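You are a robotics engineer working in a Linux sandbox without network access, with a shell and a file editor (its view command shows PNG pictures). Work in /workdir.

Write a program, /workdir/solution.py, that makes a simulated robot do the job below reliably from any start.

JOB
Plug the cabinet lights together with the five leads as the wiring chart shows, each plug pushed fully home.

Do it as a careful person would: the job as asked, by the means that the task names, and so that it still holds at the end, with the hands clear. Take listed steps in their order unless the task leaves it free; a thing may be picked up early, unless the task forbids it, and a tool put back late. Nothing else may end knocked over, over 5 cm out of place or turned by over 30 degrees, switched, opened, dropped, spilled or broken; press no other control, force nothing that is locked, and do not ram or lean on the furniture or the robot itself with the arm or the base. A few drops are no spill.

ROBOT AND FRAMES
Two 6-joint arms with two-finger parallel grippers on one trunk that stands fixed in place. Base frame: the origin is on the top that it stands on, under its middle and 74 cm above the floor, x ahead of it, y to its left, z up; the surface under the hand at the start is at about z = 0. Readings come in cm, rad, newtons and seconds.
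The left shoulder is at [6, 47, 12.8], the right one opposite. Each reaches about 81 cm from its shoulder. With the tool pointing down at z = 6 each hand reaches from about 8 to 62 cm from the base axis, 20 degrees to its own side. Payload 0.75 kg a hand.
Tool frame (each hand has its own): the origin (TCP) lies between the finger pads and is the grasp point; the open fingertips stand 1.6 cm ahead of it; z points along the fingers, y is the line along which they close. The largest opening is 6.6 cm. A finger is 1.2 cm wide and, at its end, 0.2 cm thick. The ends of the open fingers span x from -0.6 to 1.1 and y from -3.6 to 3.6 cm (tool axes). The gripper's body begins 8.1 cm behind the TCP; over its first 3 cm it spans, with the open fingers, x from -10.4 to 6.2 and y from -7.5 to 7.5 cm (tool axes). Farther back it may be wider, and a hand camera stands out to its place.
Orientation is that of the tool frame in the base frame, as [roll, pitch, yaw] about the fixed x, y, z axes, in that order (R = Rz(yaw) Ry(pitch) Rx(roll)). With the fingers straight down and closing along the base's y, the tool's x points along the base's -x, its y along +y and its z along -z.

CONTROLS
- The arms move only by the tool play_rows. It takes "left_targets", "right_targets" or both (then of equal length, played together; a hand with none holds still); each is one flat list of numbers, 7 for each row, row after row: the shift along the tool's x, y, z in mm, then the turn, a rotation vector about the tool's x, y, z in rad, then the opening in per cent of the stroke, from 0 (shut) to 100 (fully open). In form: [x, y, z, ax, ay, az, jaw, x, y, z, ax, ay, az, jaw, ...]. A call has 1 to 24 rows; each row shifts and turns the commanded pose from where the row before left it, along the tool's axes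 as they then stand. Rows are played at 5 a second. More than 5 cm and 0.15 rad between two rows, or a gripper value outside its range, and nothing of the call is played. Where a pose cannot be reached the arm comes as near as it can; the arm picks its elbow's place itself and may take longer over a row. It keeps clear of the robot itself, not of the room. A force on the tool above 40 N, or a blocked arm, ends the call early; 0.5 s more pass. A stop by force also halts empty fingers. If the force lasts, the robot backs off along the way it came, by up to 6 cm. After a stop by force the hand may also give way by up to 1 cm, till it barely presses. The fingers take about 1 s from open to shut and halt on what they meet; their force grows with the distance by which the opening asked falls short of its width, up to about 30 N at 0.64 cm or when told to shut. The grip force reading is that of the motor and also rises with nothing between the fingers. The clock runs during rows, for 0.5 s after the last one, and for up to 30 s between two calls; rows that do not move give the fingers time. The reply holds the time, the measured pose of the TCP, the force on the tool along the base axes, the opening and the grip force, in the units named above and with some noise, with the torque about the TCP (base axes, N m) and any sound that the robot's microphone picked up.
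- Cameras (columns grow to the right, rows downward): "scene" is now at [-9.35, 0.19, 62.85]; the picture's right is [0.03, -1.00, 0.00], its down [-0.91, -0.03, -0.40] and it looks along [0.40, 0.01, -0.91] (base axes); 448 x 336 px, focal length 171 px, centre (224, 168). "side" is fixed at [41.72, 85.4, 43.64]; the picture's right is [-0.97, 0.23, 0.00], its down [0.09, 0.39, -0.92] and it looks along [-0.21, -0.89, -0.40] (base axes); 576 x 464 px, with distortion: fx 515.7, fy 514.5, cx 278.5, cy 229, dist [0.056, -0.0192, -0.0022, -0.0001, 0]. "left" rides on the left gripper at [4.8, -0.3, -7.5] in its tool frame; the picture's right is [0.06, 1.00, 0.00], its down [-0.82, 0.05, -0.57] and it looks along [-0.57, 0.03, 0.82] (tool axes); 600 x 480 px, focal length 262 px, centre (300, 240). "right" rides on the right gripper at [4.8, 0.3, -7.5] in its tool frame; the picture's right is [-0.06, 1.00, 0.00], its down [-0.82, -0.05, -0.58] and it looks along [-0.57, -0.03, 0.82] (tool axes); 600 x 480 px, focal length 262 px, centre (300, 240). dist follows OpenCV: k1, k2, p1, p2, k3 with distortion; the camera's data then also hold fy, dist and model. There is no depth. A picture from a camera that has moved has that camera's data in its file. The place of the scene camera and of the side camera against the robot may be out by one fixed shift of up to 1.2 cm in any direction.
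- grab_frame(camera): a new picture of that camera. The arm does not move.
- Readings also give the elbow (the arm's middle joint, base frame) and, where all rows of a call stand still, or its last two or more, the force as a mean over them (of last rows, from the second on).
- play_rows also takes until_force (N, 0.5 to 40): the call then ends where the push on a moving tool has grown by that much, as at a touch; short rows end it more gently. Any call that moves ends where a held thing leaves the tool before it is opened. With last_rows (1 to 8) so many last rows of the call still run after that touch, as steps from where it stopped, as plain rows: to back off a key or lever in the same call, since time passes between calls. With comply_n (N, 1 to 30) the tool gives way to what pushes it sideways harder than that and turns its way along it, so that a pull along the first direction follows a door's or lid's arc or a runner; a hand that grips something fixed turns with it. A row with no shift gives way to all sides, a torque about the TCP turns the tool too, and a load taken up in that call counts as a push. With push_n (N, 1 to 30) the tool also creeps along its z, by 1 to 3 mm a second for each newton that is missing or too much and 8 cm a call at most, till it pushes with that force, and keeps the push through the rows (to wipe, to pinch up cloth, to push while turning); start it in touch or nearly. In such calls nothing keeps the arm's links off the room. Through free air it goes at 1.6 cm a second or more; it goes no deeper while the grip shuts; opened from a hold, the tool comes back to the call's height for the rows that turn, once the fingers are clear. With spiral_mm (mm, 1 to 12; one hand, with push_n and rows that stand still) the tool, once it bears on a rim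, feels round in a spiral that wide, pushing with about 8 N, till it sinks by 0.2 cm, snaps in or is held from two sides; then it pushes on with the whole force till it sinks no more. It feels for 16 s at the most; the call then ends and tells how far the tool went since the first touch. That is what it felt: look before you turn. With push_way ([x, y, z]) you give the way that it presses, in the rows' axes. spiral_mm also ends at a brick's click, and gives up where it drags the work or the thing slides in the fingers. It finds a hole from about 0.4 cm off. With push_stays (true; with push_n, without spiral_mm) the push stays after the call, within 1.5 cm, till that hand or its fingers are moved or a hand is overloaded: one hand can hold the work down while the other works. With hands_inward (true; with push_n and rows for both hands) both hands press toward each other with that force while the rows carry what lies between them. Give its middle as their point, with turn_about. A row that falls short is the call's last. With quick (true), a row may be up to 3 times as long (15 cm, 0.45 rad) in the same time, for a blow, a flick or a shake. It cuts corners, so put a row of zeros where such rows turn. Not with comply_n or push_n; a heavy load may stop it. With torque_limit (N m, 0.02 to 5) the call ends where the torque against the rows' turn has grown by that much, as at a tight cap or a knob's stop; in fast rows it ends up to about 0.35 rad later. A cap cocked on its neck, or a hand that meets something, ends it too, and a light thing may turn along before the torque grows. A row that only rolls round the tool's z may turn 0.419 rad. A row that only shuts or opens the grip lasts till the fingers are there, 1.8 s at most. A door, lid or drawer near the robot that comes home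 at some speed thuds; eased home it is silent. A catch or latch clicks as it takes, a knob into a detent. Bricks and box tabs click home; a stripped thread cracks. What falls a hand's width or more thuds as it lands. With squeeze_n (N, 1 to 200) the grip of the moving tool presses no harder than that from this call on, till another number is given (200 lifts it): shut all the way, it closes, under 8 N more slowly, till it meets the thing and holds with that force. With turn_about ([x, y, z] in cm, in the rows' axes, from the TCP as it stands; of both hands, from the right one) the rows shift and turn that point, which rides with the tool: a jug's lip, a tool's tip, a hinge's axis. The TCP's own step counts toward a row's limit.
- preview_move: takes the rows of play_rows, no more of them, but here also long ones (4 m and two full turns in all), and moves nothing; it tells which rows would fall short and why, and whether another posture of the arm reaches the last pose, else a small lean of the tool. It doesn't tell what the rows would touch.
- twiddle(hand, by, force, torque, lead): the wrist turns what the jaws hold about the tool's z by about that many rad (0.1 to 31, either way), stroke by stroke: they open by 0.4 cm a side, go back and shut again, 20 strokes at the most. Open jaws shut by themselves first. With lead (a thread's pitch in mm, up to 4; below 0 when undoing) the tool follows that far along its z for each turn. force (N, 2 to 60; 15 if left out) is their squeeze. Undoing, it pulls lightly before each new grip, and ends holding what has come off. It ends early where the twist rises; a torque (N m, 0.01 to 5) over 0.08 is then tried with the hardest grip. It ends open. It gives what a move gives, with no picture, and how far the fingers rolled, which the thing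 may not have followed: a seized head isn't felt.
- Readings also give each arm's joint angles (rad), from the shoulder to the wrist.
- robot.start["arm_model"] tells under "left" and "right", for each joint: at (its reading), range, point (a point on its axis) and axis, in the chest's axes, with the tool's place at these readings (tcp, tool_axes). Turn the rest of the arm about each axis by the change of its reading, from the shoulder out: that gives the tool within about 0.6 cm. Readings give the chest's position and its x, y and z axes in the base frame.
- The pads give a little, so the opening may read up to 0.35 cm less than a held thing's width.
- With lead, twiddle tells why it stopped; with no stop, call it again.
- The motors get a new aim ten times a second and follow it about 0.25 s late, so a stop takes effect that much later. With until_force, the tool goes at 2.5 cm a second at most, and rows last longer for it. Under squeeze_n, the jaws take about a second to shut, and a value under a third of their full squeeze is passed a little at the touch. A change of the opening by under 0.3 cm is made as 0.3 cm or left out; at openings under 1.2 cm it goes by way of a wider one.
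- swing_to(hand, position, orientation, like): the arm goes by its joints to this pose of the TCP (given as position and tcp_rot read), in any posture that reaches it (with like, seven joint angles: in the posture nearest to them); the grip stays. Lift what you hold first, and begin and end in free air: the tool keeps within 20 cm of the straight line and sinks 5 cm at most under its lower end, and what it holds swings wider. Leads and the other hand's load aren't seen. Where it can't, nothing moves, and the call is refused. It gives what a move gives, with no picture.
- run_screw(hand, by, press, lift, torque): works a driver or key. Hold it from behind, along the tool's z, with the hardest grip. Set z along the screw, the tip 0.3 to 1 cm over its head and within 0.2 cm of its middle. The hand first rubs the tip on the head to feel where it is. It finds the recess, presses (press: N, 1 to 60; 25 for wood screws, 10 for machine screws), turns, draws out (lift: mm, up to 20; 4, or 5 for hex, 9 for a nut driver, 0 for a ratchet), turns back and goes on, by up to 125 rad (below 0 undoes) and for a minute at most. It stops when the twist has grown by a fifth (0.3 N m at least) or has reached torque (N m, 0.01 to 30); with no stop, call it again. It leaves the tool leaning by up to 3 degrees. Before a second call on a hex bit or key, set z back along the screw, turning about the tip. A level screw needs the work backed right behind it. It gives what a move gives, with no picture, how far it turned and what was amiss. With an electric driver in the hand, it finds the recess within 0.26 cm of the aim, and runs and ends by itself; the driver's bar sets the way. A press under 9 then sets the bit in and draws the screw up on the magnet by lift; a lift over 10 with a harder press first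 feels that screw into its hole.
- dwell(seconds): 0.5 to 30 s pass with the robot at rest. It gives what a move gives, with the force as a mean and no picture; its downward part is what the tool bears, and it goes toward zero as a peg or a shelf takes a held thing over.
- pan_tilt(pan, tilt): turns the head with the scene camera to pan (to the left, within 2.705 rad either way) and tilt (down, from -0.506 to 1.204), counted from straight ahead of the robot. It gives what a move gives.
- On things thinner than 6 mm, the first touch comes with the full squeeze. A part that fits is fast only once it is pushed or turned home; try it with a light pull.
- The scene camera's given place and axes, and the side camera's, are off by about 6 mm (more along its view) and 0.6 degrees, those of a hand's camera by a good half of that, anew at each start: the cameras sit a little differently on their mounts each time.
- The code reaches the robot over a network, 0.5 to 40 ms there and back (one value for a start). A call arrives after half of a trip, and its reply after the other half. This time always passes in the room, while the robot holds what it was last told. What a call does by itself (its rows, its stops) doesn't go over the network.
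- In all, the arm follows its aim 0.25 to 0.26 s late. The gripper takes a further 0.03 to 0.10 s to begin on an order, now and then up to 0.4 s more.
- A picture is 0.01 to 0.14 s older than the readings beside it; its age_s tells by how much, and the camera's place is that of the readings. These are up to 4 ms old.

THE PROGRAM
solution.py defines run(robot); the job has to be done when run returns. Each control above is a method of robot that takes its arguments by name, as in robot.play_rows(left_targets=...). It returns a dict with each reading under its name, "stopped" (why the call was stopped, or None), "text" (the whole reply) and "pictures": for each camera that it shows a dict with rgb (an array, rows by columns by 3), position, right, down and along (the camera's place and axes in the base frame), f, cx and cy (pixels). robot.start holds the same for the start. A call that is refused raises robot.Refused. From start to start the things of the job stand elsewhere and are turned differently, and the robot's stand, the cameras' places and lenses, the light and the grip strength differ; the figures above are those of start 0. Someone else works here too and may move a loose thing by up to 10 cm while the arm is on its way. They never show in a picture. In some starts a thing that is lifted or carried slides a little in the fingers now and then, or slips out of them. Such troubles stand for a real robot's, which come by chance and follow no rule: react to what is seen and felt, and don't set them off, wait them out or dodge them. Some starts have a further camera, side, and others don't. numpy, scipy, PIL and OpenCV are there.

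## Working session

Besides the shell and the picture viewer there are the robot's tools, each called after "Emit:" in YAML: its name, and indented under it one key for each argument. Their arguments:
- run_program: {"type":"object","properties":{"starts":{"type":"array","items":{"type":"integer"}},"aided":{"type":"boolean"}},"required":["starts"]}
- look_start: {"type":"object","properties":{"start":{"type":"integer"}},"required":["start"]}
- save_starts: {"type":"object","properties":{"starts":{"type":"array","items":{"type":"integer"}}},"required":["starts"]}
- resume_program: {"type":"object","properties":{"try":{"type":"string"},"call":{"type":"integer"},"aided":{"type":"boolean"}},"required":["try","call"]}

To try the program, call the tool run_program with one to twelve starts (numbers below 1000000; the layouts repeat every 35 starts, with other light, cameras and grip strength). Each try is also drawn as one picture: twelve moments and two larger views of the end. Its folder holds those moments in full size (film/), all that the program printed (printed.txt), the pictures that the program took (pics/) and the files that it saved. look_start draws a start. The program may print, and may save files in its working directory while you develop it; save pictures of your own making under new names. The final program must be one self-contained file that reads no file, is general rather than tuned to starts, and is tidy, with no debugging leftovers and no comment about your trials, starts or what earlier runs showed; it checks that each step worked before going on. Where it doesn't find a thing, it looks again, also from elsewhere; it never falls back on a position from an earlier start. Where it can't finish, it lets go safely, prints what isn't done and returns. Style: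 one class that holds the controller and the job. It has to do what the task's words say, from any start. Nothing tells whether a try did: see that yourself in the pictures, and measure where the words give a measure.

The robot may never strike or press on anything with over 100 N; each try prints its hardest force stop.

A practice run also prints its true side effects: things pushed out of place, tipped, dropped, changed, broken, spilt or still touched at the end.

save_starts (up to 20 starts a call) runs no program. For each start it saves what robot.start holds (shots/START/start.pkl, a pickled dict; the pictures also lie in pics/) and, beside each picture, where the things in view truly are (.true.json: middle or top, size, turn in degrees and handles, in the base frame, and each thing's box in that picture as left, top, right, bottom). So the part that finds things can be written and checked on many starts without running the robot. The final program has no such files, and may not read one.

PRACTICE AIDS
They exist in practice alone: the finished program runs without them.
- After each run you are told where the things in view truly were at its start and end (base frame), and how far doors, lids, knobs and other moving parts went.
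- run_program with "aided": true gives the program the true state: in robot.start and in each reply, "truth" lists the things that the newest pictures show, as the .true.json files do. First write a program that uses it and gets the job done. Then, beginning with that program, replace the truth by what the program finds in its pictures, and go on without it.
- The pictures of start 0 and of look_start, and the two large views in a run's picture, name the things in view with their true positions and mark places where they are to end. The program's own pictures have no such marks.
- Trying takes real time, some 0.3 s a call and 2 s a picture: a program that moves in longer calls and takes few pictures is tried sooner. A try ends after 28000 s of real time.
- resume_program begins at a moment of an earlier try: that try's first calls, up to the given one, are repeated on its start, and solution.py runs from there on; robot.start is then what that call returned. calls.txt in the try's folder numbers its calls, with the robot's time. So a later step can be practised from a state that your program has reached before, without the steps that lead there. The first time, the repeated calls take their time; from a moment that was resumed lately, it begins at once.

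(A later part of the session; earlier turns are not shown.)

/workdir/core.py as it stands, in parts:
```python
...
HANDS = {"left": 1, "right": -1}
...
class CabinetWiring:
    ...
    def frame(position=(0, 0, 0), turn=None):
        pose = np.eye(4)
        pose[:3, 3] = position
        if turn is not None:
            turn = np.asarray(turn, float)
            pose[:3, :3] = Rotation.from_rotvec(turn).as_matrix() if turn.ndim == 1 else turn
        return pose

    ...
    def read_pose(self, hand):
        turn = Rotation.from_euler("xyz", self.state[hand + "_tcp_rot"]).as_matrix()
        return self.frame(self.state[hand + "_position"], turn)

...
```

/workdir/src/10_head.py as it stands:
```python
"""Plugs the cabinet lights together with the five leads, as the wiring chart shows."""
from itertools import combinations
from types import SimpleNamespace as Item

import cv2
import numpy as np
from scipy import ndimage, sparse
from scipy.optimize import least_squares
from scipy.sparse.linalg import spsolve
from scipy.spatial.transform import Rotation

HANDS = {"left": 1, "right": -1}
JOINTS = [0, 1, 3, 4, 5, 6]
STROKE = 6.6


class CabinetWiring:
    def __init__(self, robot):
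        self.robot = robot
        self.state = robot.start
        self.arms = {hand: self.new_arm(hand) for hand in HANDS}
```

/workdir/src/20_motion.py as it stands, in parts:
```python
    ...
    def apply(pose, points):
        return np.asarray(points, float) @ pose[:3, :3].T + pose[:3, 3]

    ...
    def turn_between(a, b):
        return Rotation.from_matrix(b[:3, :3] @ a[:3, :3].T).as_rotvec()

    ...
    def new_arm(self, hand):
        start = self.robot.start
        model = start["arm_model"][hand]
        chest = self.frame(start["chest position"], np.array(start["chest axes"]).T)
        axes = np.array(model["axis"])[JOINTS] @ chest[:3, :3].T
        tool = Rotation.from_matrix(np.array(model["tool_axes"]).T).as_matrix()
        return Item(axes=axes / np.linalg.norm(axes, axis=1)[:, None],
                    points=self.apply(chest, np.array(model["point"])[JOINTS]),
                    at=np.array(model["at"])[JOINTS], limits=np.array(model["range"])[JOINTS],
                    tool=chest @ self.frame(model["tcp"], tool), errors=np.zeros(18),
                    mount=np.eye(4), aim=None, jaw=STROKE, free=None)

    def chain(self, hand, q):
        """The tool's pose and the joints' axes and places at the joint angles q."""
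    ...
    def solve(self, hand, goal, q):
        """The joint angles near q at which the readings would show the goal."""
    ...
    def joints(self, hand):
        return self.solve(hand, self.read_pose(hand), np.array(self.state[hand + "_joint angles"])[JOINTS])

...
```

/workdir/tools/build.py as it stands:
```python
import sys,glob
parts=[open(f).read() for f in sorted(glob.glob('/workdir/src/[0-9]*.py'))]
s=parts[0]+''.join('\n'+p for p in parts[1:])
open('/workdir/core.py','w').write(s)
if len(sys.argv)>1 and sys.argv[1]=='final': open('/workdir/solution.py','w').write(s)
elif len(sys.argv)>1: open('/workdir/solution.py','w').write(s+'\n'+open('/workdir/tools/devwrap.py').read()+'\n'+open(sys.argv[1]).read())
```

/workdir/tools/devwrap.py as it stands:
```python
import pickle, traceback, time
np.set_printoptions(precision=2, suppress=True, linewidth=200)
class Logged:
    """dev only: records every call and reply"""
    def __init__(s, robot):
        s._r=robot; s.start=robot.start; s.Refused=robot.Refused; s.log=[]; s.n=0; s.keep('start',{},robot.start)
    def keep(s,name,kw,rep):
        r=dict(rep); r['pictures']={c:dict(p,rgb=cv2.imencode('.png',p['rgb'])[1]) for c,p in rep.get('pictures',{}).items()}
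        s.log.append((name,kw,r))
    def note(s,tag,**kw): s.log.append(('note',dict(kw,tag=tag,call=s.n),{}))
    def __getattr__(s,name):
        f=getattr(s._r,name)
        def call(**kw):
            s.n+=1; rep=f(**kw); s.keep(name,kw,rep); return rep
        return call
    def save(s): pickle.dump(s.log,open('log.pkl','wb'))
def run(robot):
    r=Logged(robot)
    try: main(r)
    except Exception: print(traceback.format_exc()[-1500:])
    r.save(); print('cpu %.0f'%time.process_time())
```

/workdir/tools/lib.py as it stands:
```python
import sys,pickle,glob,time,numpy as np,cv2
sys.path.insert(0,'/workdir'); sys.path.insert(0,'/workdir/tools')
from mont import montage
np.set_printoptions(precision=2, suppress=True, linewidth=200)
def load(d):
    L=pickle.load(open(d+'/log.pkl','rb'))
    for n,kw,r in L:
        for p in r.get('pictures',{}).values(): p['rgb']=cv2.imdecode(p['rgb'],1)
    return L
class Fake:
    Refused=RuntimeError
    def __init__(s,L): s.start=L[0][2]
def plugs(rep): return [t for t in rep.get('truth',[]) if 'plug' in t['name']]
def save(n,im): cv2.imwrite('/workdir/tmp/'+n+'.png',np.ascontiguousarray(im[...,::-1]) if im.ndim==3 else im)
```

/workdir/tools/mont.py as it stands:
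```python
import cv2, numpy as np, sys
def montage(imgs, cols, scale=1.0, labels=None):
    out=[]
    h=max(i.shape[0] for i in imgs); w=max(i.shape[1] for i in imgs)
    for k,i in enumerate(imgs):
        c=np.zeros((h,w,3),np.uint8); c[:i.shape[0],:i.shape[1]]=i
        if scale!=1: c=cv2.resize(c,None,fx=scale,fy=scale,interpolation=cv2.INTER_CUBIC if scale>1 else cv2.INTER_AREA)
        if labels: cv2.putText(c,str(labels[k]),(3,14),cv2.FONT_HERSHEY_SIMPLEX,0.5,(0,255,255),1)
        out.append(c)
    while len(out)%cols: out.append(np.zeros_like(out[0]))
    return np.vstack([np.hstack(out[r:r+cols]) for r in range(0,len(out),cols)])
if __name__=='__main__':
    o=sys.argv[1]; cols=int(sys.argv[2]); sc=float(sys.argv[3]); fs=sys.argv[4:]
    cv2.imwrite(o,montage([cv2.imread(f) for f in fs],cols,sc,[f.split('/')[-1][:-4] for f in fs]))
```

View /workdir/tmp/a.png

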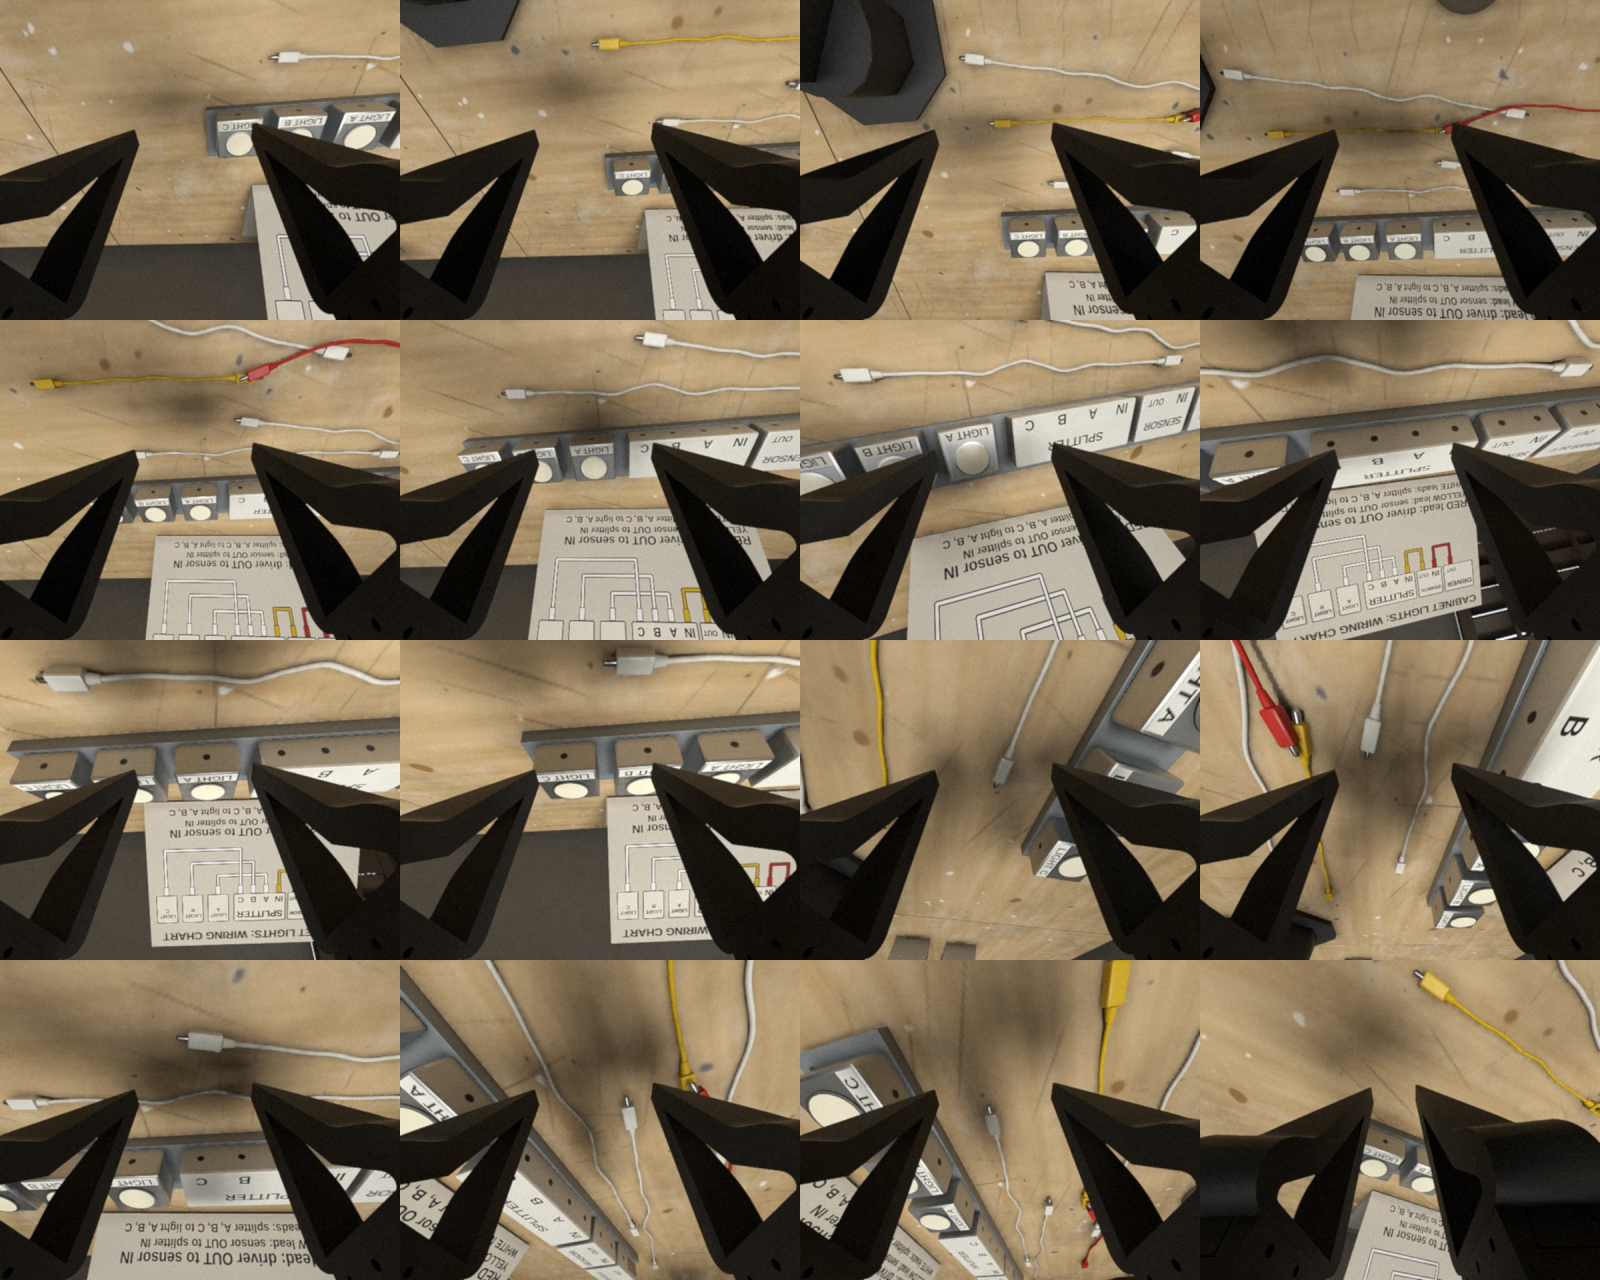

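```bash
cd /workdir; cat > tmp/a.py <<'E'
from lib import *
from core import *
np.set_printoptions(precision=3, suppress=True, linewidth=200)
out=[]
for st in (1,5,9,14,18,25):
    L=load('runs/011_start%d'%st); s=CabinetWiring(Fake(L))
    for h in HANDS:
        p=L[0][2]['pictures'][h]
        C=s.frame(p['position'],np.array([p['right'],p['down'],p['along']]).T)
        M=np.linalg.inv(s.read_pose(h))@C
        if st==1: print({k:v for k,v in p.items() if k!='rgb'}); print(M)
        ims=[r['pictures'][h]['rgb'] for n,kw,r in L if n=='grab_frame' and h in r['pictures']][:15]
        g=np.percentile([i.astype(np.float32).mean(2) for i in ims],70,axis=0).astype(np.float32)
        big=cv2.resize(g,None,fx=4,fy=4,interpolation=cv2.INTER_LINEAR)
        res=[]
        for sg,u in((-1,200),(1,400)):
            u0,v0=(u-45)*4,160*4
            w=big[v0:v0+340,u0:u0+360]
            t,_=cv2.threshold(w.astype(np.uint8),0,255,cv2.THRESH_OTSU)
            m=(w<t).astype(np.uint8)
            c=max(cv2.findContours(m,cv2.RETR_EXTERNAL,cv2.CHAIN_APPROX_NONE)[0],key=len)[:,0]
            c=(c+[u0,v0]+.5)/4-.5
            a=c[np.argmax(c@[-sg*.5,-1])]; b=c[np.argmax(c@[-sg,0.1])]
            res+=[*a,*b]
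        res=np.array(res).reshape(4,2)
        d=np.c_[(res-[299.5,239.5])/p['f'],np.ones(4)]@M[:3,:3].T
        P=M[:3,3]+d*((1.6-M[2,3])/d[:,2:])
        out.append(P[:,:2].ravel()); print(st,h,L[0][2][h+'_width'],res.ravel().round(1),P[:,:2].ravel().round(2))
print(np.mean(out,0),np.std(out,0))
print([r['text'] for n,kw,r in L if n=='play_rows'][3])
E
./py tmp/a.py
```

```text
{'position': array([27.73, 13.72, 31.15]), 'right': array([-0.052,  0.999,  0.018]), 'down': array([0.826, 0.033, 0.563]), 'along': array([ 0.562,  0.044, -0.826]), 'f': 261.5, 'cx': 300.0, 'cy': 240.0, 'age_s': 0.134}
[[ 0.057 -0.818 -0.573  4.773]
 [ 0.998  0.048  0.032 -0.344]
 [ 0.001 -0.574  0.819 -7.501]
 [ 0.     0.     0.     1.   ]]
1 left 6.6 [216.1 193.4 219.1 216.4 390.4 204.6 384.1 226.6] [ 0.35 -3.26 -0.65 -3.26  0.26  3.44 -0.75  3.45]
{'position': array([ 28.63, -11.06,  31.13]), 'right': array([ 0.055,  0.998, -0.019]), 'down': array([ 0.826, -0.035,  0.563]), 'along': array([ 0.561, -0.046, -0.827]), 'f': 261.5, 'cx': 300.0, 'cy': 240.0, 'age_s': 0.115}
[[-0.062 -0.817 -0.574  4.748]
 [ 0.998 -0.051 -0.036  0.249]
 [ 0.    -0.575  0.818 -7.481]
 [ 0.     0.     0.     1.   ]]
1 right 6.6 [212.1 203.6 218.1 226.6 385.6 192.9 381.4 216.1] [ 0.28 -3.42 -0.77 -3.44  0.32  3.23 -0.68  3.19]
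5 left 6.59 [201.4 177.9 205.9 202.4 382.9 188.6 376.6 212.4] [ 0.81 -3.67 -0.18 -3.65  0.81  3.04 -0.2   3.04]
5 right 6.59 [214.6 190.9 220.1 213.4 387.1 180.6 382.6 203.9] [ 0.77 -3.13 -0.2  -3.15  0.8   3.28 -0.15  3.24]
9 left 6.59 [216.9 176.4 220.4 200.9 394.9 185.4 388.4 208.9] [ 1.13 -3.11  0.14 -3.1   1.17  3.45  0.18  3.46]
9 right 6.59 [210.1 191.1 216.1 214.4 385.9 182.6 381.9 205.9] [ 0.88 -3.34 -0.12 -3.35  0.83  3.2  -0.13  3.17]
14 left 6.61 [206.9 183.6 211.4 207.1 387.6 194.6 381.1 217.9] [ 0.77 -3.36 -0.2  -3.32  0.73  3.42 -0.29  3.42]
14 right 6.61 [201.4 194.4 207.9 218.1 380.1 184.1 376.4 207.4] [ 0.81 -3.67 -0.23 -3.69  0.82  3.04 -0.15  3.01]
18 left 6.59 [218.4 179.6 221.9 203.1 392.1 190.1 385.4 212.6] [ 0.87 -2.95 -0.09 -2.93  0.84  3.5  -0.12  3.48]
18 right 6.59 [212.6 201.9 218.9 224.4 395.6 191.9 391.1 216.9] [ 0.42 -3.28 -0.59 -3.28  0.42  3.69 -0.67  3.67]
25 left 6.61 [201.9 178.1 205.9 203.1 383.9 188.9 377.9 213.6] [ 1.01 -3.68 -0.01 -3.68  0.99  3.05 -0.06  3.07]
25 right 6.61 [220.1 190.9 225.1 212.6 384.6 181.9 380.9 205.1] [ 0.84 -2.96 -0.09 -2.98  0.82  3.11 -0.13  3.09]
[ 0.746 -3.318 -0.249 -3.32   0.735  3.288 -0.262  3.273] [0.248 0.248 0.264 0.25  0.257 0.202 0.274 0.205]
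time: 10.0
left_position: [21.23, 31.14, 19.69]
left_tcp_rot: [3.126, -0.009, -3.141]
left_contact_force: [3.1, -1.5, 2.3]
left_mean force: [2.83, -2.32, 1.37]
left_wrist_torque: [-0.05, -0.04, -0.09]
left_width: 6.61
left_grasp_force: 0.1
left_joint angles: [0.81, -0.445, 0.0, 2.108, -0.003, 1.496, 0.808]
left_elbow: [0.81, 52.5, 42.41]
right_position: [26.0, -39.81, 25.66]
right_tcp_rot: [-3.135, -0.014, 3.14]
right_contact_force: [1.9, 1.6, 1.5]
right_mean force: [2.64, 1.71, 1.65]
right_wrist_torque: [0.03, -0.05, -0.04]
right_width: 6.61
right_grasp_force: 0.0
right_joint angles: [0.347, -0.469, 0.0, 1.927, -0.002, 1.7, 0.347]
right_elbow: [-1.79, -49.8, 42.3]
left joints allow a turn about the tool's z of: [3.84, -2.094]
chest position: [-0.01, 0.0, 12.81]
chest axes: [[1.0, 0.0, 0.0], [0.0, 1.0, 0.0], [0.0, 0.0, 1.0]]
head pan, tilt: [-0.236, 1.148]
```

```bash
cd /workdir
python3 - <<'E'
import re
s=open('/workdir/src/20_motion.py').read()
s=s.replace('''        return Item(axes=axes / np.linalg.norm(axes, axis=1)[:, None],
                    points=self.apply(chest, np.array(model["point"])[JOINTS]),
                    at=np.array(model["at"])[JOINTS], limits=np.array(model["range"])[JOINTS],
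                    tool=chest @ self.frame(model["tcp"], tool), errors=np.zeros(18),
                    mount=np.eye(4), aim=None, jaw=STROKE, free=None)
''','''        mount = np.linalg.inv(self.read_pose(hand)) @ self.given_pose(start["pictures"][hand])
        return Item(axes=axes / np.linalg.norm(axes, axis=1)[:, None],
                    points=self.apply(chest, np.array(model["point"])[JOINTS]),
                    at=np.array(model["at"])[JOINTS], limits=np.array(model["range"])[JOINTS],
                    tool=chest @ self.frame(model["tcp"], tool), errors=np.zeros(len(ERROR_SIZES)),
                    given_mount=mount, mount=mount.copy(), aim=None, jaw=STROKE, free=None)
''')
open('/workdir/src/20_motion.py','w').write(s)
s=open('/workdir/src/10_head.py').read()
s=s.replace('STROKE = 6.6\n','''STROKE = 6.6
FINGERTIP = 1.6
# How far an arm may differ from its readings: six joint offsets, the sag of four joints (rad), its foot (cm).
ERROR_SIZES = np.array([0.05] * 6 + [0.03] * 4 + [0.3] * 3)
''')
open('/workdir/src/10_head.py','w').write(s)
E
cat > src/30_calib.py <<'E'
    # ------------------------------------------------------------------ pictures and self-calibration

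    def given_pose(self, picture):
        axes = np.array([picture["right"], picture["down"], picture["along"]], float).T
        return self.frame(picture["position"], Rotation.from_matrix(axes).as_matrix())

    def levers(self, hand, q):
        """How the arm's weight bears on each joint, as a share of a long lever."""
        pose, axes, points = self.chain(hand, q)
        weight = 0.6 * points[4] + 0.4 * pose[:3, 3]
        return np.sum(np.cross(weight - points, [0, 0, -1]) * axes, axis=1) / 40

    def true_pose(self, hand, q, levers=None):
        """Where the tool truly is when the joints read q."""
        errors = self.arms[hand].errors
        levers = self.levers(hand, q) if levers is None else levers
        pose = self.chain(hand, q + errors[:6] + np.r_[0, errors[6:10], 0] * levers)[0]
        pose[:3, 3] += errors[10:]
        return pose

    def new_view(self, hand, picture):
        read = self.given_pose(picture) @ np.linalg.inv(self.arms[hand].given_mount)
        q = self.solve(hand, read, self.joints(hand))
        view = Item(hand=hand, q=q, levers=self.levers(hand, q), rgb=np.asarray(picture["rgb"], np.uint8),
                    f=picture["f"], centre=np.array([picture["cx"], picture["cy"]]) - 0.5,
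                    width=self.state[hand + "_width"])
        self.place(view)
        return view

    def place(self, view):
        view.tool = self.true_pose(view.hand, view.q, view.levers)
        view.camera = view.tool @ self.arms[view.hand].mount

    def look(self, hand):
        return self.new_view(hand, self.robot.grab_frame(camera=hand)["pictures"][hand])

    @staticmethod
    def project(view, points):
        local = (np.asarray(points, float) - view.camera[:3, 3]) @ view.camera[:3, :3]
        return view.centre + view.f * local[..., :2] / np.maximum(local[..., 2:], 0.1)

    @staticmethod
    def sight(view, pixels):
        """The lines of sight through pixels, in the camera's axes."""
        flat = (np.asarray(pixels, float) - view.centre) / view.f
        return np.concatenate([flat, np.ones(flat.shape[:-1] + (1,))], -1)

    def on_level(self, view, pixels, height):
        rays = self.sight(view, pixels) @ view.camera[:3, :3].T
        return view.camera[:3, 3] + rays * (height - view.camera[2, 3]) / np.minimum(rays[..., 2:], -1e-3)

    def find_fingers(self, hand, views):
        """Finds what the open fingers hide, and from their tips how the camera sits on the hand."""
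        arm, view = self.arms[hand], views[0]
        steady = np.percentile([v.rgb.mean(2) for v in views], 75, axis=0).astype(np.float32)
        on_tool = Item(camera=arm.given_mount, f=view.f, centre=view.centre)
        matrix, sums, levels = np.zeros((3, 3)), np.zeros(3), []
        for side in (-1, 1):
            corners = np.array([[x, side * view.width / 2, FINGERTIP] for x in (0.74, -0.26)])
            u, v = self.project(on_tool, corners).mean(0).astype(int) - 45
            patch = cv2.resize(steady[v:v + 90, u:u + 90], None, fx=4, fy=4)
            levels.append(cv2.threshold(patch.astype(np.uint8), 0, 255, cv2.THRESH_OTSU)[0])
            outlines = cv2.findContours(np.uint8(patch < levels[-1]), cv2.RETR_EXTERNAL, cv2.CHAIN_APPROX_NONE)[0]
            outline = (max(outlines, key=cv2.contourArea)[:, 0] + 0.5) / 4 - 0.5 + [u, v]
            for corner, way in zip(corners, ([-0.5 * side, -1], [-side, 0.1])):
                ray = arm.given_mount[:3, :3] @ self.sight(view, outline[np.argmax(outline @ way)])
                across = np.eye(3) - np.outer(ray, ray) / (ray @ ray)
                matrix += across
                sums += across @ corner
        place = np.linalg.solve(matrix, sums)
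        if np.linalg.norm(place - arm.given_mount[:3, 3]) < 1.2:
            arm.mount[:3, 3] = place
        dark = np.uint8(steady < np.mean(levels))
        labels = cv2.connectedComponents(cv2.morphologyEx(dark, cv2.MORPH_OPEN, np.ones((5, 5))))[1]
        hidden = np.zeros_like(dark)
        for half in np.array_split(np.arange(dark.shape[1]), 2):
            rows, columns = np.nonzero((labels[:, half] > 0) & (np.arange(len(dark)) > 160)[:, None])
            finger = labels[rows, half[columns]]
            mine = finger == np.bincount(finger).argmax()
            cv2.fillConvexPoly(hidden, cv2.convexHull(np.c_[half[columns[mine]], rows[mine]].astype(np.int32)), 1)
        arm.free = cv2.dilate(hidden, np.ones((7, 7))) == 0

    def table_matches(self, views):
        """Marks on the table that two views share: the views' numbers and the lines of sight."""
        sift, matcher, marks = cv2.SIFT_create(contrastThreshold=0.012), cv2.BFMatcher(), []
        for view in views:
            ground = self.on_level(view, np.indices(view.rgb.shape[1::-1]).T, 0)
            wanted = (ground[..., 0] < 35) & (np.linalg.norm(ground - view.camera[:3, 3], axis=2) < 50)
            wanted &= ndimage.minimum_filter(self.arms[view.hand].free, 9)
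            grey = cv2.GaussianBlur(cv2.cvtColor(view.rgb, cv2.COLOR_RGB2GRAY), (0, 0), 0.6)
            points, looks = sift.detectAndCompute(grey, np.uint8(wanted))
            marks.append((np.array([p.pt for p in points]).reshape(-1, 2) - 0.25, looks))
        pairs, sights = [], []
        for i, j in combinations(range(len(views)), 2):
            if min(len(marks[i][0]), len(marks[j][0])) < 10:
                continue
            found = [(a.queryIdx, a.trainIdx) for a, b in matcher.knnMatch(marks[i][1], marks[j][1], k=2)
                     if a.distance < 0.75 * b.distance]
            found = np.array(found, int).reshape(-1, 2)
            a, b = marks[i][0][found[:, 0]], marks[j][0][found[:, 1]]
            near = np.linalg.norm(self.on_level(views[i], a, 0) - self.on_level(views[j], b, 0), axis=1) < 10
            if near.sum() < 10:
                continue
            agree = cv2.findHomography(a[near], b[near], cv2.RANSAC, 1.5)[1]
            if agree is not None and agree.sum() >= 9:
                keep = np.flatnonzero(near)[agree.ravel() > 0]
                keep = keep[::len(keep) // 60 + 1]
                pairs += [(i, j)] * len(keep)
                sights.append(np.stack([self.sight(views[i], a[keep]), self.sight(views[j], b[keep])], 1))
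        return np.array(pairs), np.concatenate(sights)

    def calibrate(self, views):
        """Fits the arms' errors so that all views agree on the table's grain. Gives the misfit in pixels."""
        for hand in HANDS:
            self.find_fingers(hand, [view for view in views if view.hand == hand])
        pairs, sights = self.table_matches(views)

        def misfits(scaled):
            for arm, errors in zip(self.arms.values(), scaled.reshape(2, -1)):
                arm.errors = errors * ERROR_SIZES
            for view in views:
                self.place(view)
            cameras = np.array([view.camera for view in views])[pairs]
            rays = np.einsum("nkij,nkj->nki", cameras[..., :3, :3], sights)
            depths = cameras[..., 2, 3] / -np.minimum(rays[..., 2], -0.05)
            ground = cameras[..., :2, 3] + rays[..., :2] * depths[..., None]
            return (ground[:, 0] - ground[:, 1]) * views[0].f / np.linalg.norm(depths, axis=1)[:, None]

        scaled = np.zeros(2 * len(ERROR_SIZES))
        for tolerance in (30, 15, 8, 4, 2, 1, 0.7, 0.5, 0.5, 0.5):
            misfit = misfits(scaled)
            weights = 1 / np.sqrt(tolerance ** 2 + np.sum(misfit ** 2, axis=1, keepdims=True))
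            slopes = np.array([((misfits(scaled + step) - misfit) * weights).ravel() / 1e-4
                               for step in 1e-4 * np.eye(len(scaled))])
            scaled -= np.linalg.solve(slopes @ slopes.T + 4 * np.eye(len(scaled)),
                                      slopes @ (misfit * weights).ravel() + 4 * scaled)
        return np.median(np.linalg.norm(misfits(scaled), axis=1))
E
cat >> tools/lib.py <<'E'
def views_of(s,L):
    V=[]
    for n,kw,r in L:
        if 'left_position' in r: s.state=r
        if n=='grab_frame':
            for h,p in r['pictures'].items():
                if h in('left','right'):
                    v=s.new_view(h,p); v.truth=r.get('truth',[]); V.append(v)
    return V
E
python3 tools/build.py; cat > tmp/a.py <<'E'
from lib import *
from core import *
for st in (1,5,9,14,18,25):
    L=load('runs/011_start%d'%st); s=CabinetWiring(Fake(L))
    V=[v for v in views_of(s,L) if v.width>6]
    t=time.time(); m=s.calibrate(V); print(st,'misfit %.2f'%m,'t %.1f'%(time.time()-t))
    for h,a in s.arms.items(): print('  ',np.degrees(a.errors[:10]),a.errors[10:],a.mount[:3,3])
    pickle.dump((s.arms,V),open('tmp/cal%d.pkl'%st,'wb'))
    full=[v.tool.copy() for v in V]
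    sub=[0,1,2,3,4,5,7,8,10,13]
    s2=CabinetWiring(Fake(L)); V2=[v for v in views_of(s2,L) if v.width>6]
    m=s2.calibrate([V2[i+k] for k in(0,15) for i in sub])
    for v in V2: s2.place(v)
    d=np.array([np.r_[v.tool[:3,3]-f[:3,3],np.degrees(s.turn_between(f,v.tool))] for v,f in zip(V2,full)])
    print('   sub',d.mean(0),d.std(0))
E
./py tmp/a.py
```

```text
1 misfit 0.56 t 3.4
   [-0.75  0.28  0.46 -1.26  2.76 -0.19  0.01 -1.2   0.22  0.82] [ 0.02 -0.2   0.11] [ 5.13 -0.42 -7.34]
   [ 2.13 -0.26  0.55 -3.52 -3.09 -4.57  0.39 -0.69  0.42 -0.62] [-0.02  0.2  -0.08] [ 5.17  0.35 -7.43]
   sub [ 0.02  0.03 -0.06 -0.06 -0.03  0.07] [0.05 0.04 0.03 0.08 0.15 0.08]
5 misfit 6.12 t 3.6
   [-1.94  2.61 -1.99  1.27 -0.16 -5.65  1.93 -0.89  2.7   0.16] [-0.    0.1   0.26] [ 4.53 -0.   -7.35]
   [-2.11  5.11 -0.8   0.11 -1.25  0.81  0.91 -3.18 -0.54  0.24] [ 0.   -0.1  -0.23] [ 4.8   0.24 -7.77]
   sub [-1.89 -0.62  2.48 -0.76 -1.5  -0.33] [0.35 0.68 1.25 2.02 0.35 1.41]
9 misfit 0.50 t 3.2
   [-0.72 -0.78  1.1  -0.42  3.32 -3.94  0.65 -0.88  0.65  0.87] [ 0.02 -0.38 -0.12] [ 4.49 -0.5  -7.53]
   [ 1.72 -0.26  0.01 -2.78 -0.04 -4.31  0.43 -0.2  -0.17  0.83] [-0.02  0.38 -0.2 ] [ 4.73  0.36 -7.55]
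   sub [ 0.05  0.14  0.   -0.04  0.12  0.06] [0.07 0.03 0.05 0.05 0.08 0.06]
14 misfit 0.50 t 3.5
   [-0.44 -0.95  0.19  2.3  -2.76  0.69  0.46  0.59  0.59  0.07] [ 0.   -0.18 -0.1 ] [ 4.73 -0.2  -7.3 ]
   [ 0.09 -0.35  0.75 -1.39 -1.26  2.03  0.52 -0.3   0.22  0.52] [-0.    0.18  0.14] [ 4.74  0.61 -7.37]
   sub [ 0.11  0.14  0.05 -0.03 -0.09  0.02] [0.06 0.04 0.04 0.08 0.13 0.07]
18 misfit 0.40 t 3.4
   [-1.01 -0.83  0.17  1.45  0.88  1.37  0.4  -0.18  0.58  0.9 ] [-0.    0.21 -0.08] [ 4.71 -0.5  -7.72]
   [-1.09  0.27 -0.56  4.86 -0.66 -2.83 -0.3  -0.25  0.05  1.33] [ 0.   -0.21  0.19] [ 4.89  0.11 -6.99]
   sub [-0.09 -0.12  0.03  0.07  0.03 -0.12] [0.06 0.03 0.05 0.11 0.08 0.05]
25 misfit 0.43 t 3.2
   [-0.43  1.03 -1.43  2.35  0.16 -2.58 -0.38  1.05  0.39  0.91] [ 0.   -0.07  0.09] [ 4.53 -0.01 -7.31]
   [ 0.26 -0.67 -0.6  -1.73  1.01  1.13  0.44  0.87 -0.08 -0.04] [-0.    0.07 -0.06] [ 5.02  0.21 -8.2 ]
   sub [-0.07  0.03  0.01 -0.02  0.05  0.06] [0.02 0.04 0.05 0.09 0.07 0.03]
```

```bash
cd /workdir; cat > tmp/a.py <<'E'
from lib import *
from core import *
ims=[]
for st in (5,1):
    L=load('runs/011_start%d'%st); s=CabinetWiring(Fake(L))
    s.arms,V=pickle.load(open('tmp/cal%d.pkl'%st,'rb'))
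    pairs,sg=s.table_matches(V); print(len(pairs),np.bincount(pairs.ravel()))
    cams=np.array([v.camera for v in V])[pairs]; rays=np.einsum("nkij,nkj->nki",cams[...,:3,:3],sg); d=cams[...,2,3]/-rays[...,2]
    g=cams[...,:2,3]+rays[...,:2]*d[...,None]; e=np.linalg.norm(g[:,0]-g[:,1],axis=1)*261/np.linalg.norm(d,axis=1)
    print(np.percentile(e,[10,25,50,75,90]))
    for i in (4,7,11):
        im=V[i].rgb.copy(); im[~s.arms['left'].free]//=2; im[~s.arms['left'].free]+=np.uint8([0,0,60])
        for n,k in zip(*np.nonzero(pairs==i)):
            u=sg[n,k,:2]*V[i].f+V[i].centre; cv2.circle(im,tuple(u.astype(int)),3,(0,200,0) if e[n]<1 else (255,0,0),1)
        ims.append(im)
save('a',montage(ims,3))
E
./py tmp/a.py
```

```text
684 [ 11  32  54  67  54 140 106  29   0   0  20  34  23  24  11  25  28  19  50  39 143 103  90  24  20  56  54  16  71  25]
[ 0.65  2.4   6.99 15.81 51.14]
184 [10 19 24 51 22 30 34  0  0  0  0  0  0 12  0 33 42 23 26 12  0 16  0  0 14]
[0.24 0.35 0.53 0.78 1.18]
```

View /workdir/tmp/a.png

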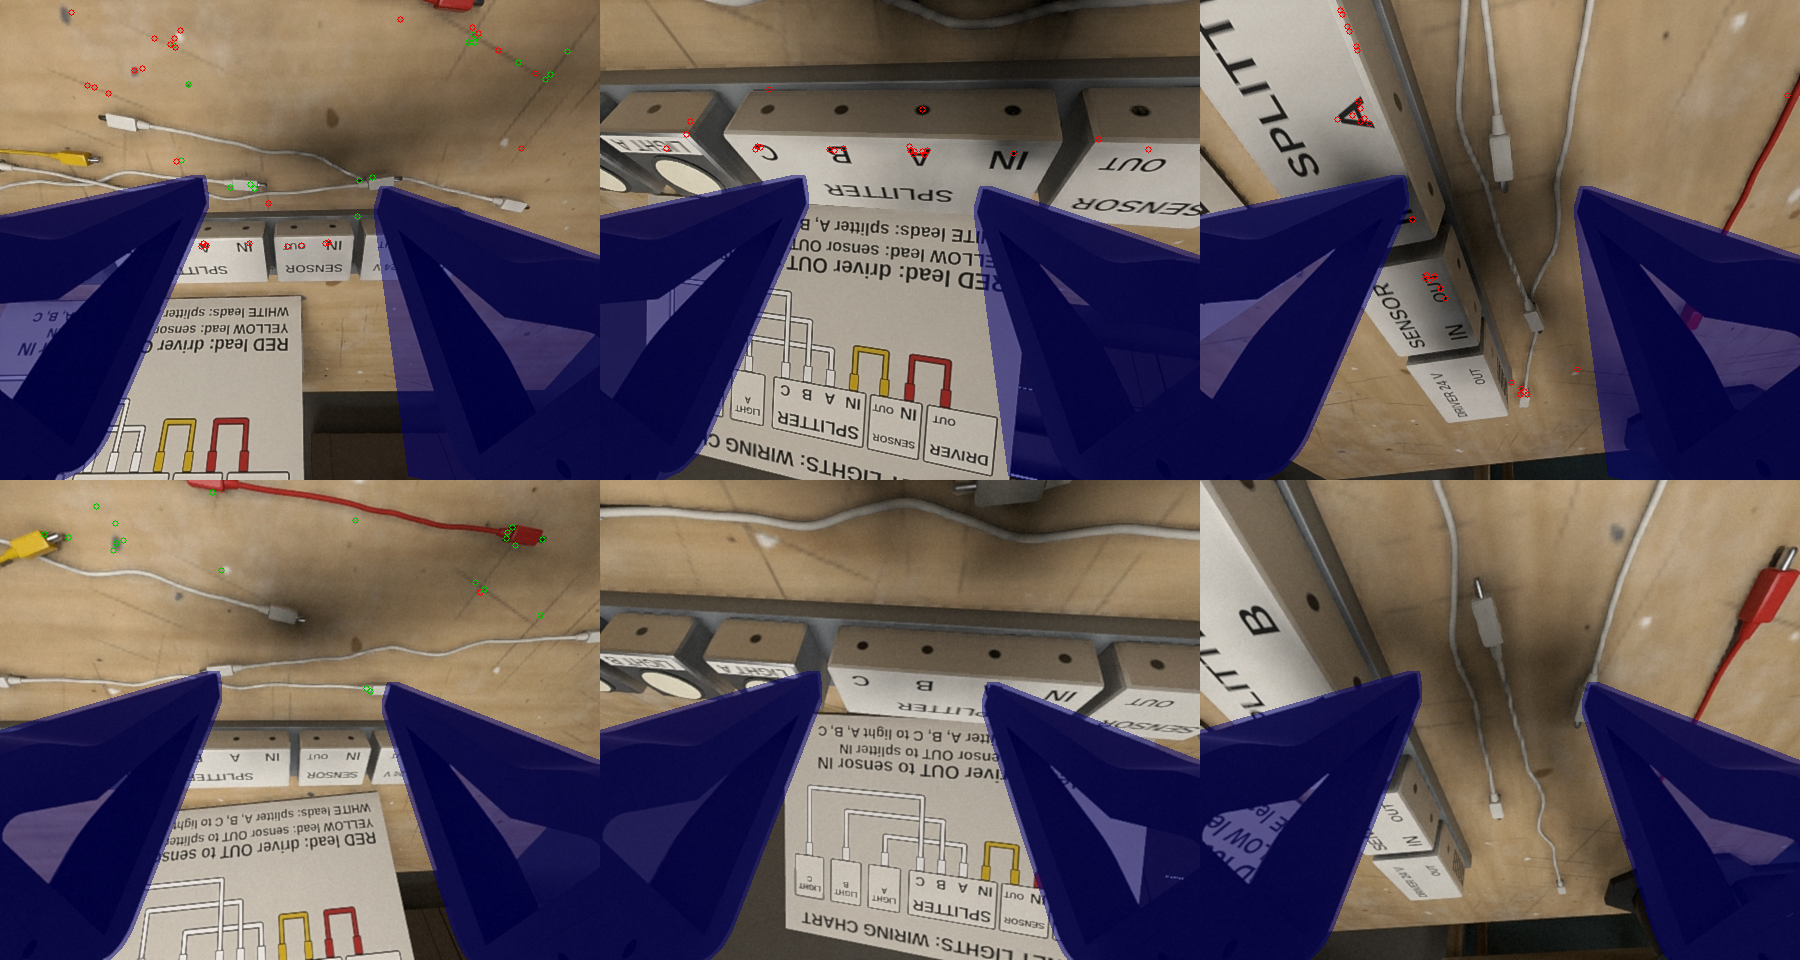

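```bash
cd /workdir; python3 - <<'E'
s=open('/workdir/src/30_calib.py').read()
i=s.index('    def table_matches')
s=s[:i]+'''    def shared_marks(self, views):
        """Marks that two views share: the views' numbers and the two lines of sight to each."""
        sift, matcher, marks = cv2.SIFT_create(contrastThreshold=0.02), cv2.BFMatcher(), []
        for view in views:
            grey = cv2.GaussianBlur(np.log(view.rgb.mean(2) + 15), (0, 0), 0.6)
            detail = grey - cv2.GaussianBlur(grey, (0, 0), 12)
            stretched = np.uint8(128 + 120 * np.tanh(detail / 0.3))
            points, looks = sift.detectAndCompute(stretched, np.uint8(ndimage.minimum_filter(self.arms[view.hand].free, 9)))
            marks.append((np.array([p.pt for p in points]).reshape(-1, 2) - 0.25, looks))
        pairs, sights = [], []
        for i, j in combinations(range(len(views)), 2):
            gap = np.linalg.norm(views[i].camera[:3, 3] - views[j].camera[:3, 3])
            if not 3 < gap < 28 or min(len(marks[i][0]), len(marks[j][0])) < 10:
                continue
            found = [(a.queryIdx, a.trainIdx) for a, b in matcher.knnMatch(marks[i][1], marks[j][1], k=2)
                     if a.distance < 0.75 * b.distance]
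            found = np.array(found, int).reshape(-1, 2)
            both = np.stack([self.sight(views[k], marks[k][0][f]) for k, f in zip((i, j), found.T)], 1)
            points, miss, _ = self.meet(np.array([[views[i].camera, views[j].camera]]), both)
            both = both[(np.abs(miss) < 0.15) & (points[:, 2] > -8)]
            if len(both) < 10:
                continue
            agree = cv2.findEssentialMat(both[:, 0, :2], both[:, 1, :2], np.eye(3), cv2.RANSAC, 0.999, 0.004)[1]
            if agree is not None and agree.sum() >= 10:
                sights.append(both[agree.ravel() > 0])
                pairs += [(i, j)] * len(sights[-1])
        return np.array(pairs), np.concatenate(sights)

    @staticmethod
    def meet(cameras, sights):
        """Where pairs of sight lines meet, the angle by which they miss, and the height that a radian makes."""
        rays = (cameras[..., :3, :3] @ sights[..., None])[..., 0]
        rays /= np.linalg.norm(rays, axis=2, keepdims=True)
        base, normal = cameras[:, 1, :3, 3] - cameras[:, 0, :3, 3], np.cross(rays[:, 0], rays[:, 1])
        spread = np.maximum(np.linalg.norm(normal, axis=1), 1e-4)
        depths = np.sum(np.cross(base[:, None], rays[:, ::-1]) * normal[:, None], axis=2) / spread[:, None] ** 2
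        points = np.mean(cameras[..., :3, 3] + rays * depths[..., None], axis=1)
        leverage = np.linalg.norm(np.cross(base[:, None], rays), axis=(1, 2))
        miss = np.sum(base * normal, axis=1) / leverage
        return points, miss, np.linalg.norm(depths * rays[:, ::-1, 2], axis=1) / spread

    def calibrate(self, views):
        """Fits the arms' errors so that sight lines meet and the table is level. Gives the misfit in pixels."""
        for hand in HANDS:
            self.find_fingers(hand, [view for view in views if view.hand == hand])
        pairs, sights = self.shared_marks(views)

        def misfits(scaled):
            for arm, errors in zip(self.arms.values(), scaled.reshape(2, -1)):
                arm.errors = errors * ERROR_SIZES
            for view in views:
                self.place(view)
            points, miss, per_radian = self.meet(np.array([view.camera for view in views])[pairs], sights)
            return views[0].f * np.c_[miss, points[:, 2] / per_radian], points

        scaled = np.zeros(2 * len(ERROR_SIZES))
        for tolerance in (20, 10, 5, 3, 2, 1.5, 1, 0.7, 0.5, 0.5, 0.5, 0.5):
            misfit, points = misfits(scaled)
            weights = tolerance / (tolerance ** 2 + misfit ** 2)
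            weights[:, 1] *= (points[:, 0] < 30) & (np.abs(points[:, 2]) < 3)
            slopes = np.array([((misfits(scaled + step)[0] - misfit) * weights).ravel() / 1e-4
                               for step in 1e-4 * np.eye(len(scaled))])
            scaled -= np.linalg.solve(slopes @ slopes.T + 4 * np.eye(len(scaled)),
                                      slopes @ (misfit * weights).ravel() + 4 * scaled)
        return np.median(np.abs(misfits(scaled)[0][:, 0]))
'''
open('/workdir/src/30_calib.py','w').write(s)
E
python3 tools/build.py; cat > tmp/cal.py <<'E'
from lib import *
from core import *
for st in (1,5,9,14,18,25):
    L=load('runs/011_start%d'%st); s=CabinetWiring(Fake(L))
    V=[v for v in views_of(s,L) if v.width>6]
    t=time.time(); m=s.calibrate(V); print(st,'misfit %.2f'%m,'t %.1f'%(time.time()-t))
    for h,a in s.arms.items(): print('  ',np.degrees(a.errors[:10]),a.errors[10:],a.mount[:3,3])
    pickle.dump((s.arms,V),open('tmp/cal%d.pkl'%st,'wb'))
    pairs,sg=s.shared_marks(V); P,miss,pr=s.meet(np.array([v.camera for v in V])[pairs],sg)
    ok=(np.abs(miss)*261<1)&(pr/261<0.2); tb=ok&(np.abs(P[:,2])<.5); top=ok&(np.abs(P[:,2]-5.25)<.5)&(P[:,0]<42)
    print('   n',len(P),'table',tb.sum(),np.percentile(P[tb,2],[16,50,84]),'top',top.sum(),np.percentile(P[top,2],[16,50,84]))
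    full=[v.tool.copy() for v in V]
    sub=[0,1,2,3,4,5,7,8,10,13]
    s2=CabinetWiring(Fake(L)); V2=[v for v in views_of(s2,L) if v.width>6]
    m=s2.calibrate([V2[i+k] for k in(0,15) for i in sub])
    for v in V2: s2.place(v)
    d=np.array([np.r_[v.tool[:3,3]-f[:3,3],np.degrees(s.turn_between(f,v.tool))] for v,f in zip(V2,full)])
    print('   sub',d.mean(0),d.std(0))
E
./py tmp/cal.py
```

```text
1 misfit 0.17 t 15.0
   [-0.62  0.86 -1.01 -1.35  2.42 -0.17 -0.46  1.19  0.06 -1.87] [ 0.02 -0.13  0.37] [ 5.13 -0.42 -7.34]
   [ 2.2  -0.24 -0.23 -3.45 -2.91 -4.46  0.05  0.36  0.75  0.37] [-0.02  0.13 -0.27] [ 5.17  0.35 -7.43]
   n 9183 table 70 [-0.08  0.06  0.2 ] top 45 [5.14 5.22 5.32]
   sub [ 0.08 -0.05  0.07 -0.05 -0.03 -0.08] [0.03 0.02 0.02 0.03 0.04 0.03]
5 misfit 0.18 t 14.8
   [-0.13  0.01 -0.38  1.42 -0.82 -5.59 -0.15  0.18  1.07 -0.22] [-0.   -0.05  0.06] [ 4.53 -0.   -7.35]
   [-0.25 -1.12  0.7  -0.8   0.18  2.03  0.48 -0.31  0.43  2.43] [ 0.    0.05 -0.06] [ 4.8   0.24 -7.77]
   n 9101 table 34 [-0.07 -0.01  0.32] top 412 [5.25 5.31 5.43]
   sub [-0.   -0.06 -0.02  0.03 -0.01  0.02] [0.04 0.01 0.03 0.03 0.05 0.02]
9 misfit 0.14 t 11.0
   [-0.59  0.38  0.82 -0.48  2.97 -3.96 -0.11 -0.79  1.26  1.47] [ 0.02 -0.12  0.29] [ 4.49 -0.5  -7.53]
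   [ 1.71  0.27 -0.52 -2.79 -0.39 -4.33  0.02  0.65  1.01  0.14] [-0.02  0.12  0.13] [ 4.73  0.36 -7.55]
   n 10500 table 106 [-0.02  0.11  0.28] top 38 [5.09 5.22 5.31]
   sub [ 0.04  0.04  0.02  0.01 -0.03  0.01] [0.03 0.02 0.02 0.02 0.01 0.02]
14 misfit 0.15 t 13.1
   [-0.5   0.3  -0.08  2.32 -2.92  0.54 -0.06  0.54  0.8   0.44] [ 0.   -0.02  0.32] [ 4.73 -0.2  -7.3 ]
   [ 0.14 -0.2   0.28 -1.46 -1.09  2.    0.12 -0.05  1.95  2.7 ] [-0.    0.02 -0.13] [ 4.74  0.61 -7.37]
   n 8566 table 52 [-0.21 -0.08  0.2 ] top 40 [4.98 5.1  5.22]
   sub [ 0.06 -0.01  0.03 -0.02 -0.01 -0.01] [0.02 0.01 0.02 0.02 0.02 0.02]
18 misfit 0.16 t 11.1
   [-0.9  -1.06  0.74  1.3   0.83  1.42  0.22 -0.91  0.46  1.86] [-0.    0.23 -0.29] [ 4.71 -0.5  -7.72]
   [-1.12  0.27 -1.01  4.78 -0.85 -2.84 -0.38  0.69  0.9  -0.19] [ 0.   -0.23  0.27] [ 4.89  0.11 -6.99]
   n 9284 table 176 [0.03 0.15 0.32] top 57 [5.21 5.37 5.42]
   sub [ 0.    0.08  0.08 -0.02 -0.07  0.04] [0.03 0.03 0.03 0.03 0.02 0.05]
25 misfit 0.18 t 8.7
   [-0.37  0.62 -0.54  2.27 -0.11 -2.73 -0.51  0.17  0.94  1.  ] [ 0.    0.08 -0.1 ] [ 4.53 -0.01 -7.31]
   [ 0.28 -0.24 -1.13 -1.73  0.98  1.16  0.02  1.5   0.85 -0.97] [-0.   -0.08 -0.  ] [ 5.02  0.21 -8.2 ]
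   n 4582 table 102 [-0.02  0.09  0.23] top 47 [5.24 5.25 5.3 ]
   sub [ 0.01  0.01  0.13  0.1  -0.03  0.01] [0.02 0.03 0.06 0.04 0.04 0.04]
```

```bash
cd /workdir; cat > tmp/a.py <<'E'
from lib import *
from core import *
ims=[]
for st in (5,14,25):
    L=load('runs/011_start%d'%st); s=CabinetWiring(Fake(L))
    s.arms,V=pickle.load(open('tmp/cal%d.pkl'%st,'rb'))
    o=[]
    for v in V:
        g=s.on_level(v,np.indices((600,480)).T,0); m=(g[...,0]<29)&(g[...,0]>5)&(np.abs(g[...,1])<36)&s.arms[v.hand].free
        l=np.log(v.rgb[m]+4.)
        o.append([np.median(l[:,2]-l[:,0]),np.median(l[:,1]-l[:,0]),np.median(l[:,0]),np.median(v.rgb[400:440,20:60])] if m.sum()>100 else [0,0,0,0])
    print(np.array(o).T[:,[0,1,2,3,4,5,10,11,12,13,15,16,17,18,19,20,25,26,27,28]])
    for i in (11,28):
        v=V[i]; l=np.log(cv2.GaussianBlur(v.rgb.astype(np.float32),(0,0),.7)+4.)
        b=l[...,2]-l[...,0]-o[i][0]
        ims+= [v.rgb[:300,100:500], np.repeat(np.uint8(np.clip(80+b*300,0,255))[:300,100:500,None],3,2)]
save('a',montage(ims,4))
E
./py tmp/a.py
```

```text
[[-0.42 -0.43 -0.44 -0.44 -0.44 -0.42 -0.44 -0.43 -0.43 -0.44 -0.41 -0.42 -0.41 -0.42 -0.42 -0.41 -0.43 -0.41 -0.42 -0.41]
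 [-0.16 -0.16 -0.16 -0.17 -0.17 -0.16 -0.17 -0.16 -0.16 -0.16 -0.14 -0.15 -0.14 -0.15 -0.15 -0.15 -0.15 -0.14 -0.15 -0.15]
 [ 5.11  5.1   5.08  4.96  5.06  5.14  5.11  5.04  5.02  5.02  5.26  5.25  5.24  5.05  5.19  5.19  5.24  5.15  5.12  5.16]
 [ 4.    4.    4.    4.    5.    7.   14.   13.    9.    8.   26.   23.   23.   17.   21.   24.   24.   22.   22.   17.  ]]
[[-0.4  -0.41 -0.42 -0.42 -0.43 -0.42 -0.42 -0.42 -0.42 -0.41 -0.42 -0.42 -0.42 -0.42 -0.43 -0.43 -0.44 -0.42 -0.43 -0.44]
 [-0.14 -0.14 -0.14 -0.14 -0.15 -0.14 -0.14 -0.14 -0.14 -0.14 -0.14 -0.15 -0.14 -0.15 -0.15 -0.15 -0.15 -0.15 -0.15 -0.15]
 [ 5.14  5.07  5.12  5.03  4.97  5.12  5.    5.    4.98  4.87  5.27  5.23  5.22  5.05  5.12  5.16  5.13  5.1   5.06  5.12]
 [ 5.    3.    3.    3.    4.    6.    9.   11.    8.    7.   21.   20.   21.   16.   19.   20.   15.   21.   20.   17.  ]]
[[-0.45 -0.46 -0.46 -0.47 -0.47 -0.47 -0.47 -0.46 -0.46 -0.46 -0.47 -0.48 -0.48 -0.49 -0.5  -0.49 -0.49 -0.49 -0.5  -0.49]
 [-0.16 -0.16 -0.16 -0.17 -0.17 -0.17 -0.17 -0.16 -0.17 -0.17 -0.16 -0.17 -0.17 -0.17 -0.18 -0.17 -0.18 -0.17 -0.18 -0.18]
 [ 5.1   5.14  5.07  5.11  5.08  5.13  5.17  5.14  5.14  5.03  5.55  5.48  5.45  5.39  5.24  5.4   5.41  5.29  5.31  5.24]
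 [ 5.    4.    3.    3.    4.    6.   15.   16.   12.    8.   28.   26.   24.   23.   19.   23.   25.   23.   23.   17.  ]]
```

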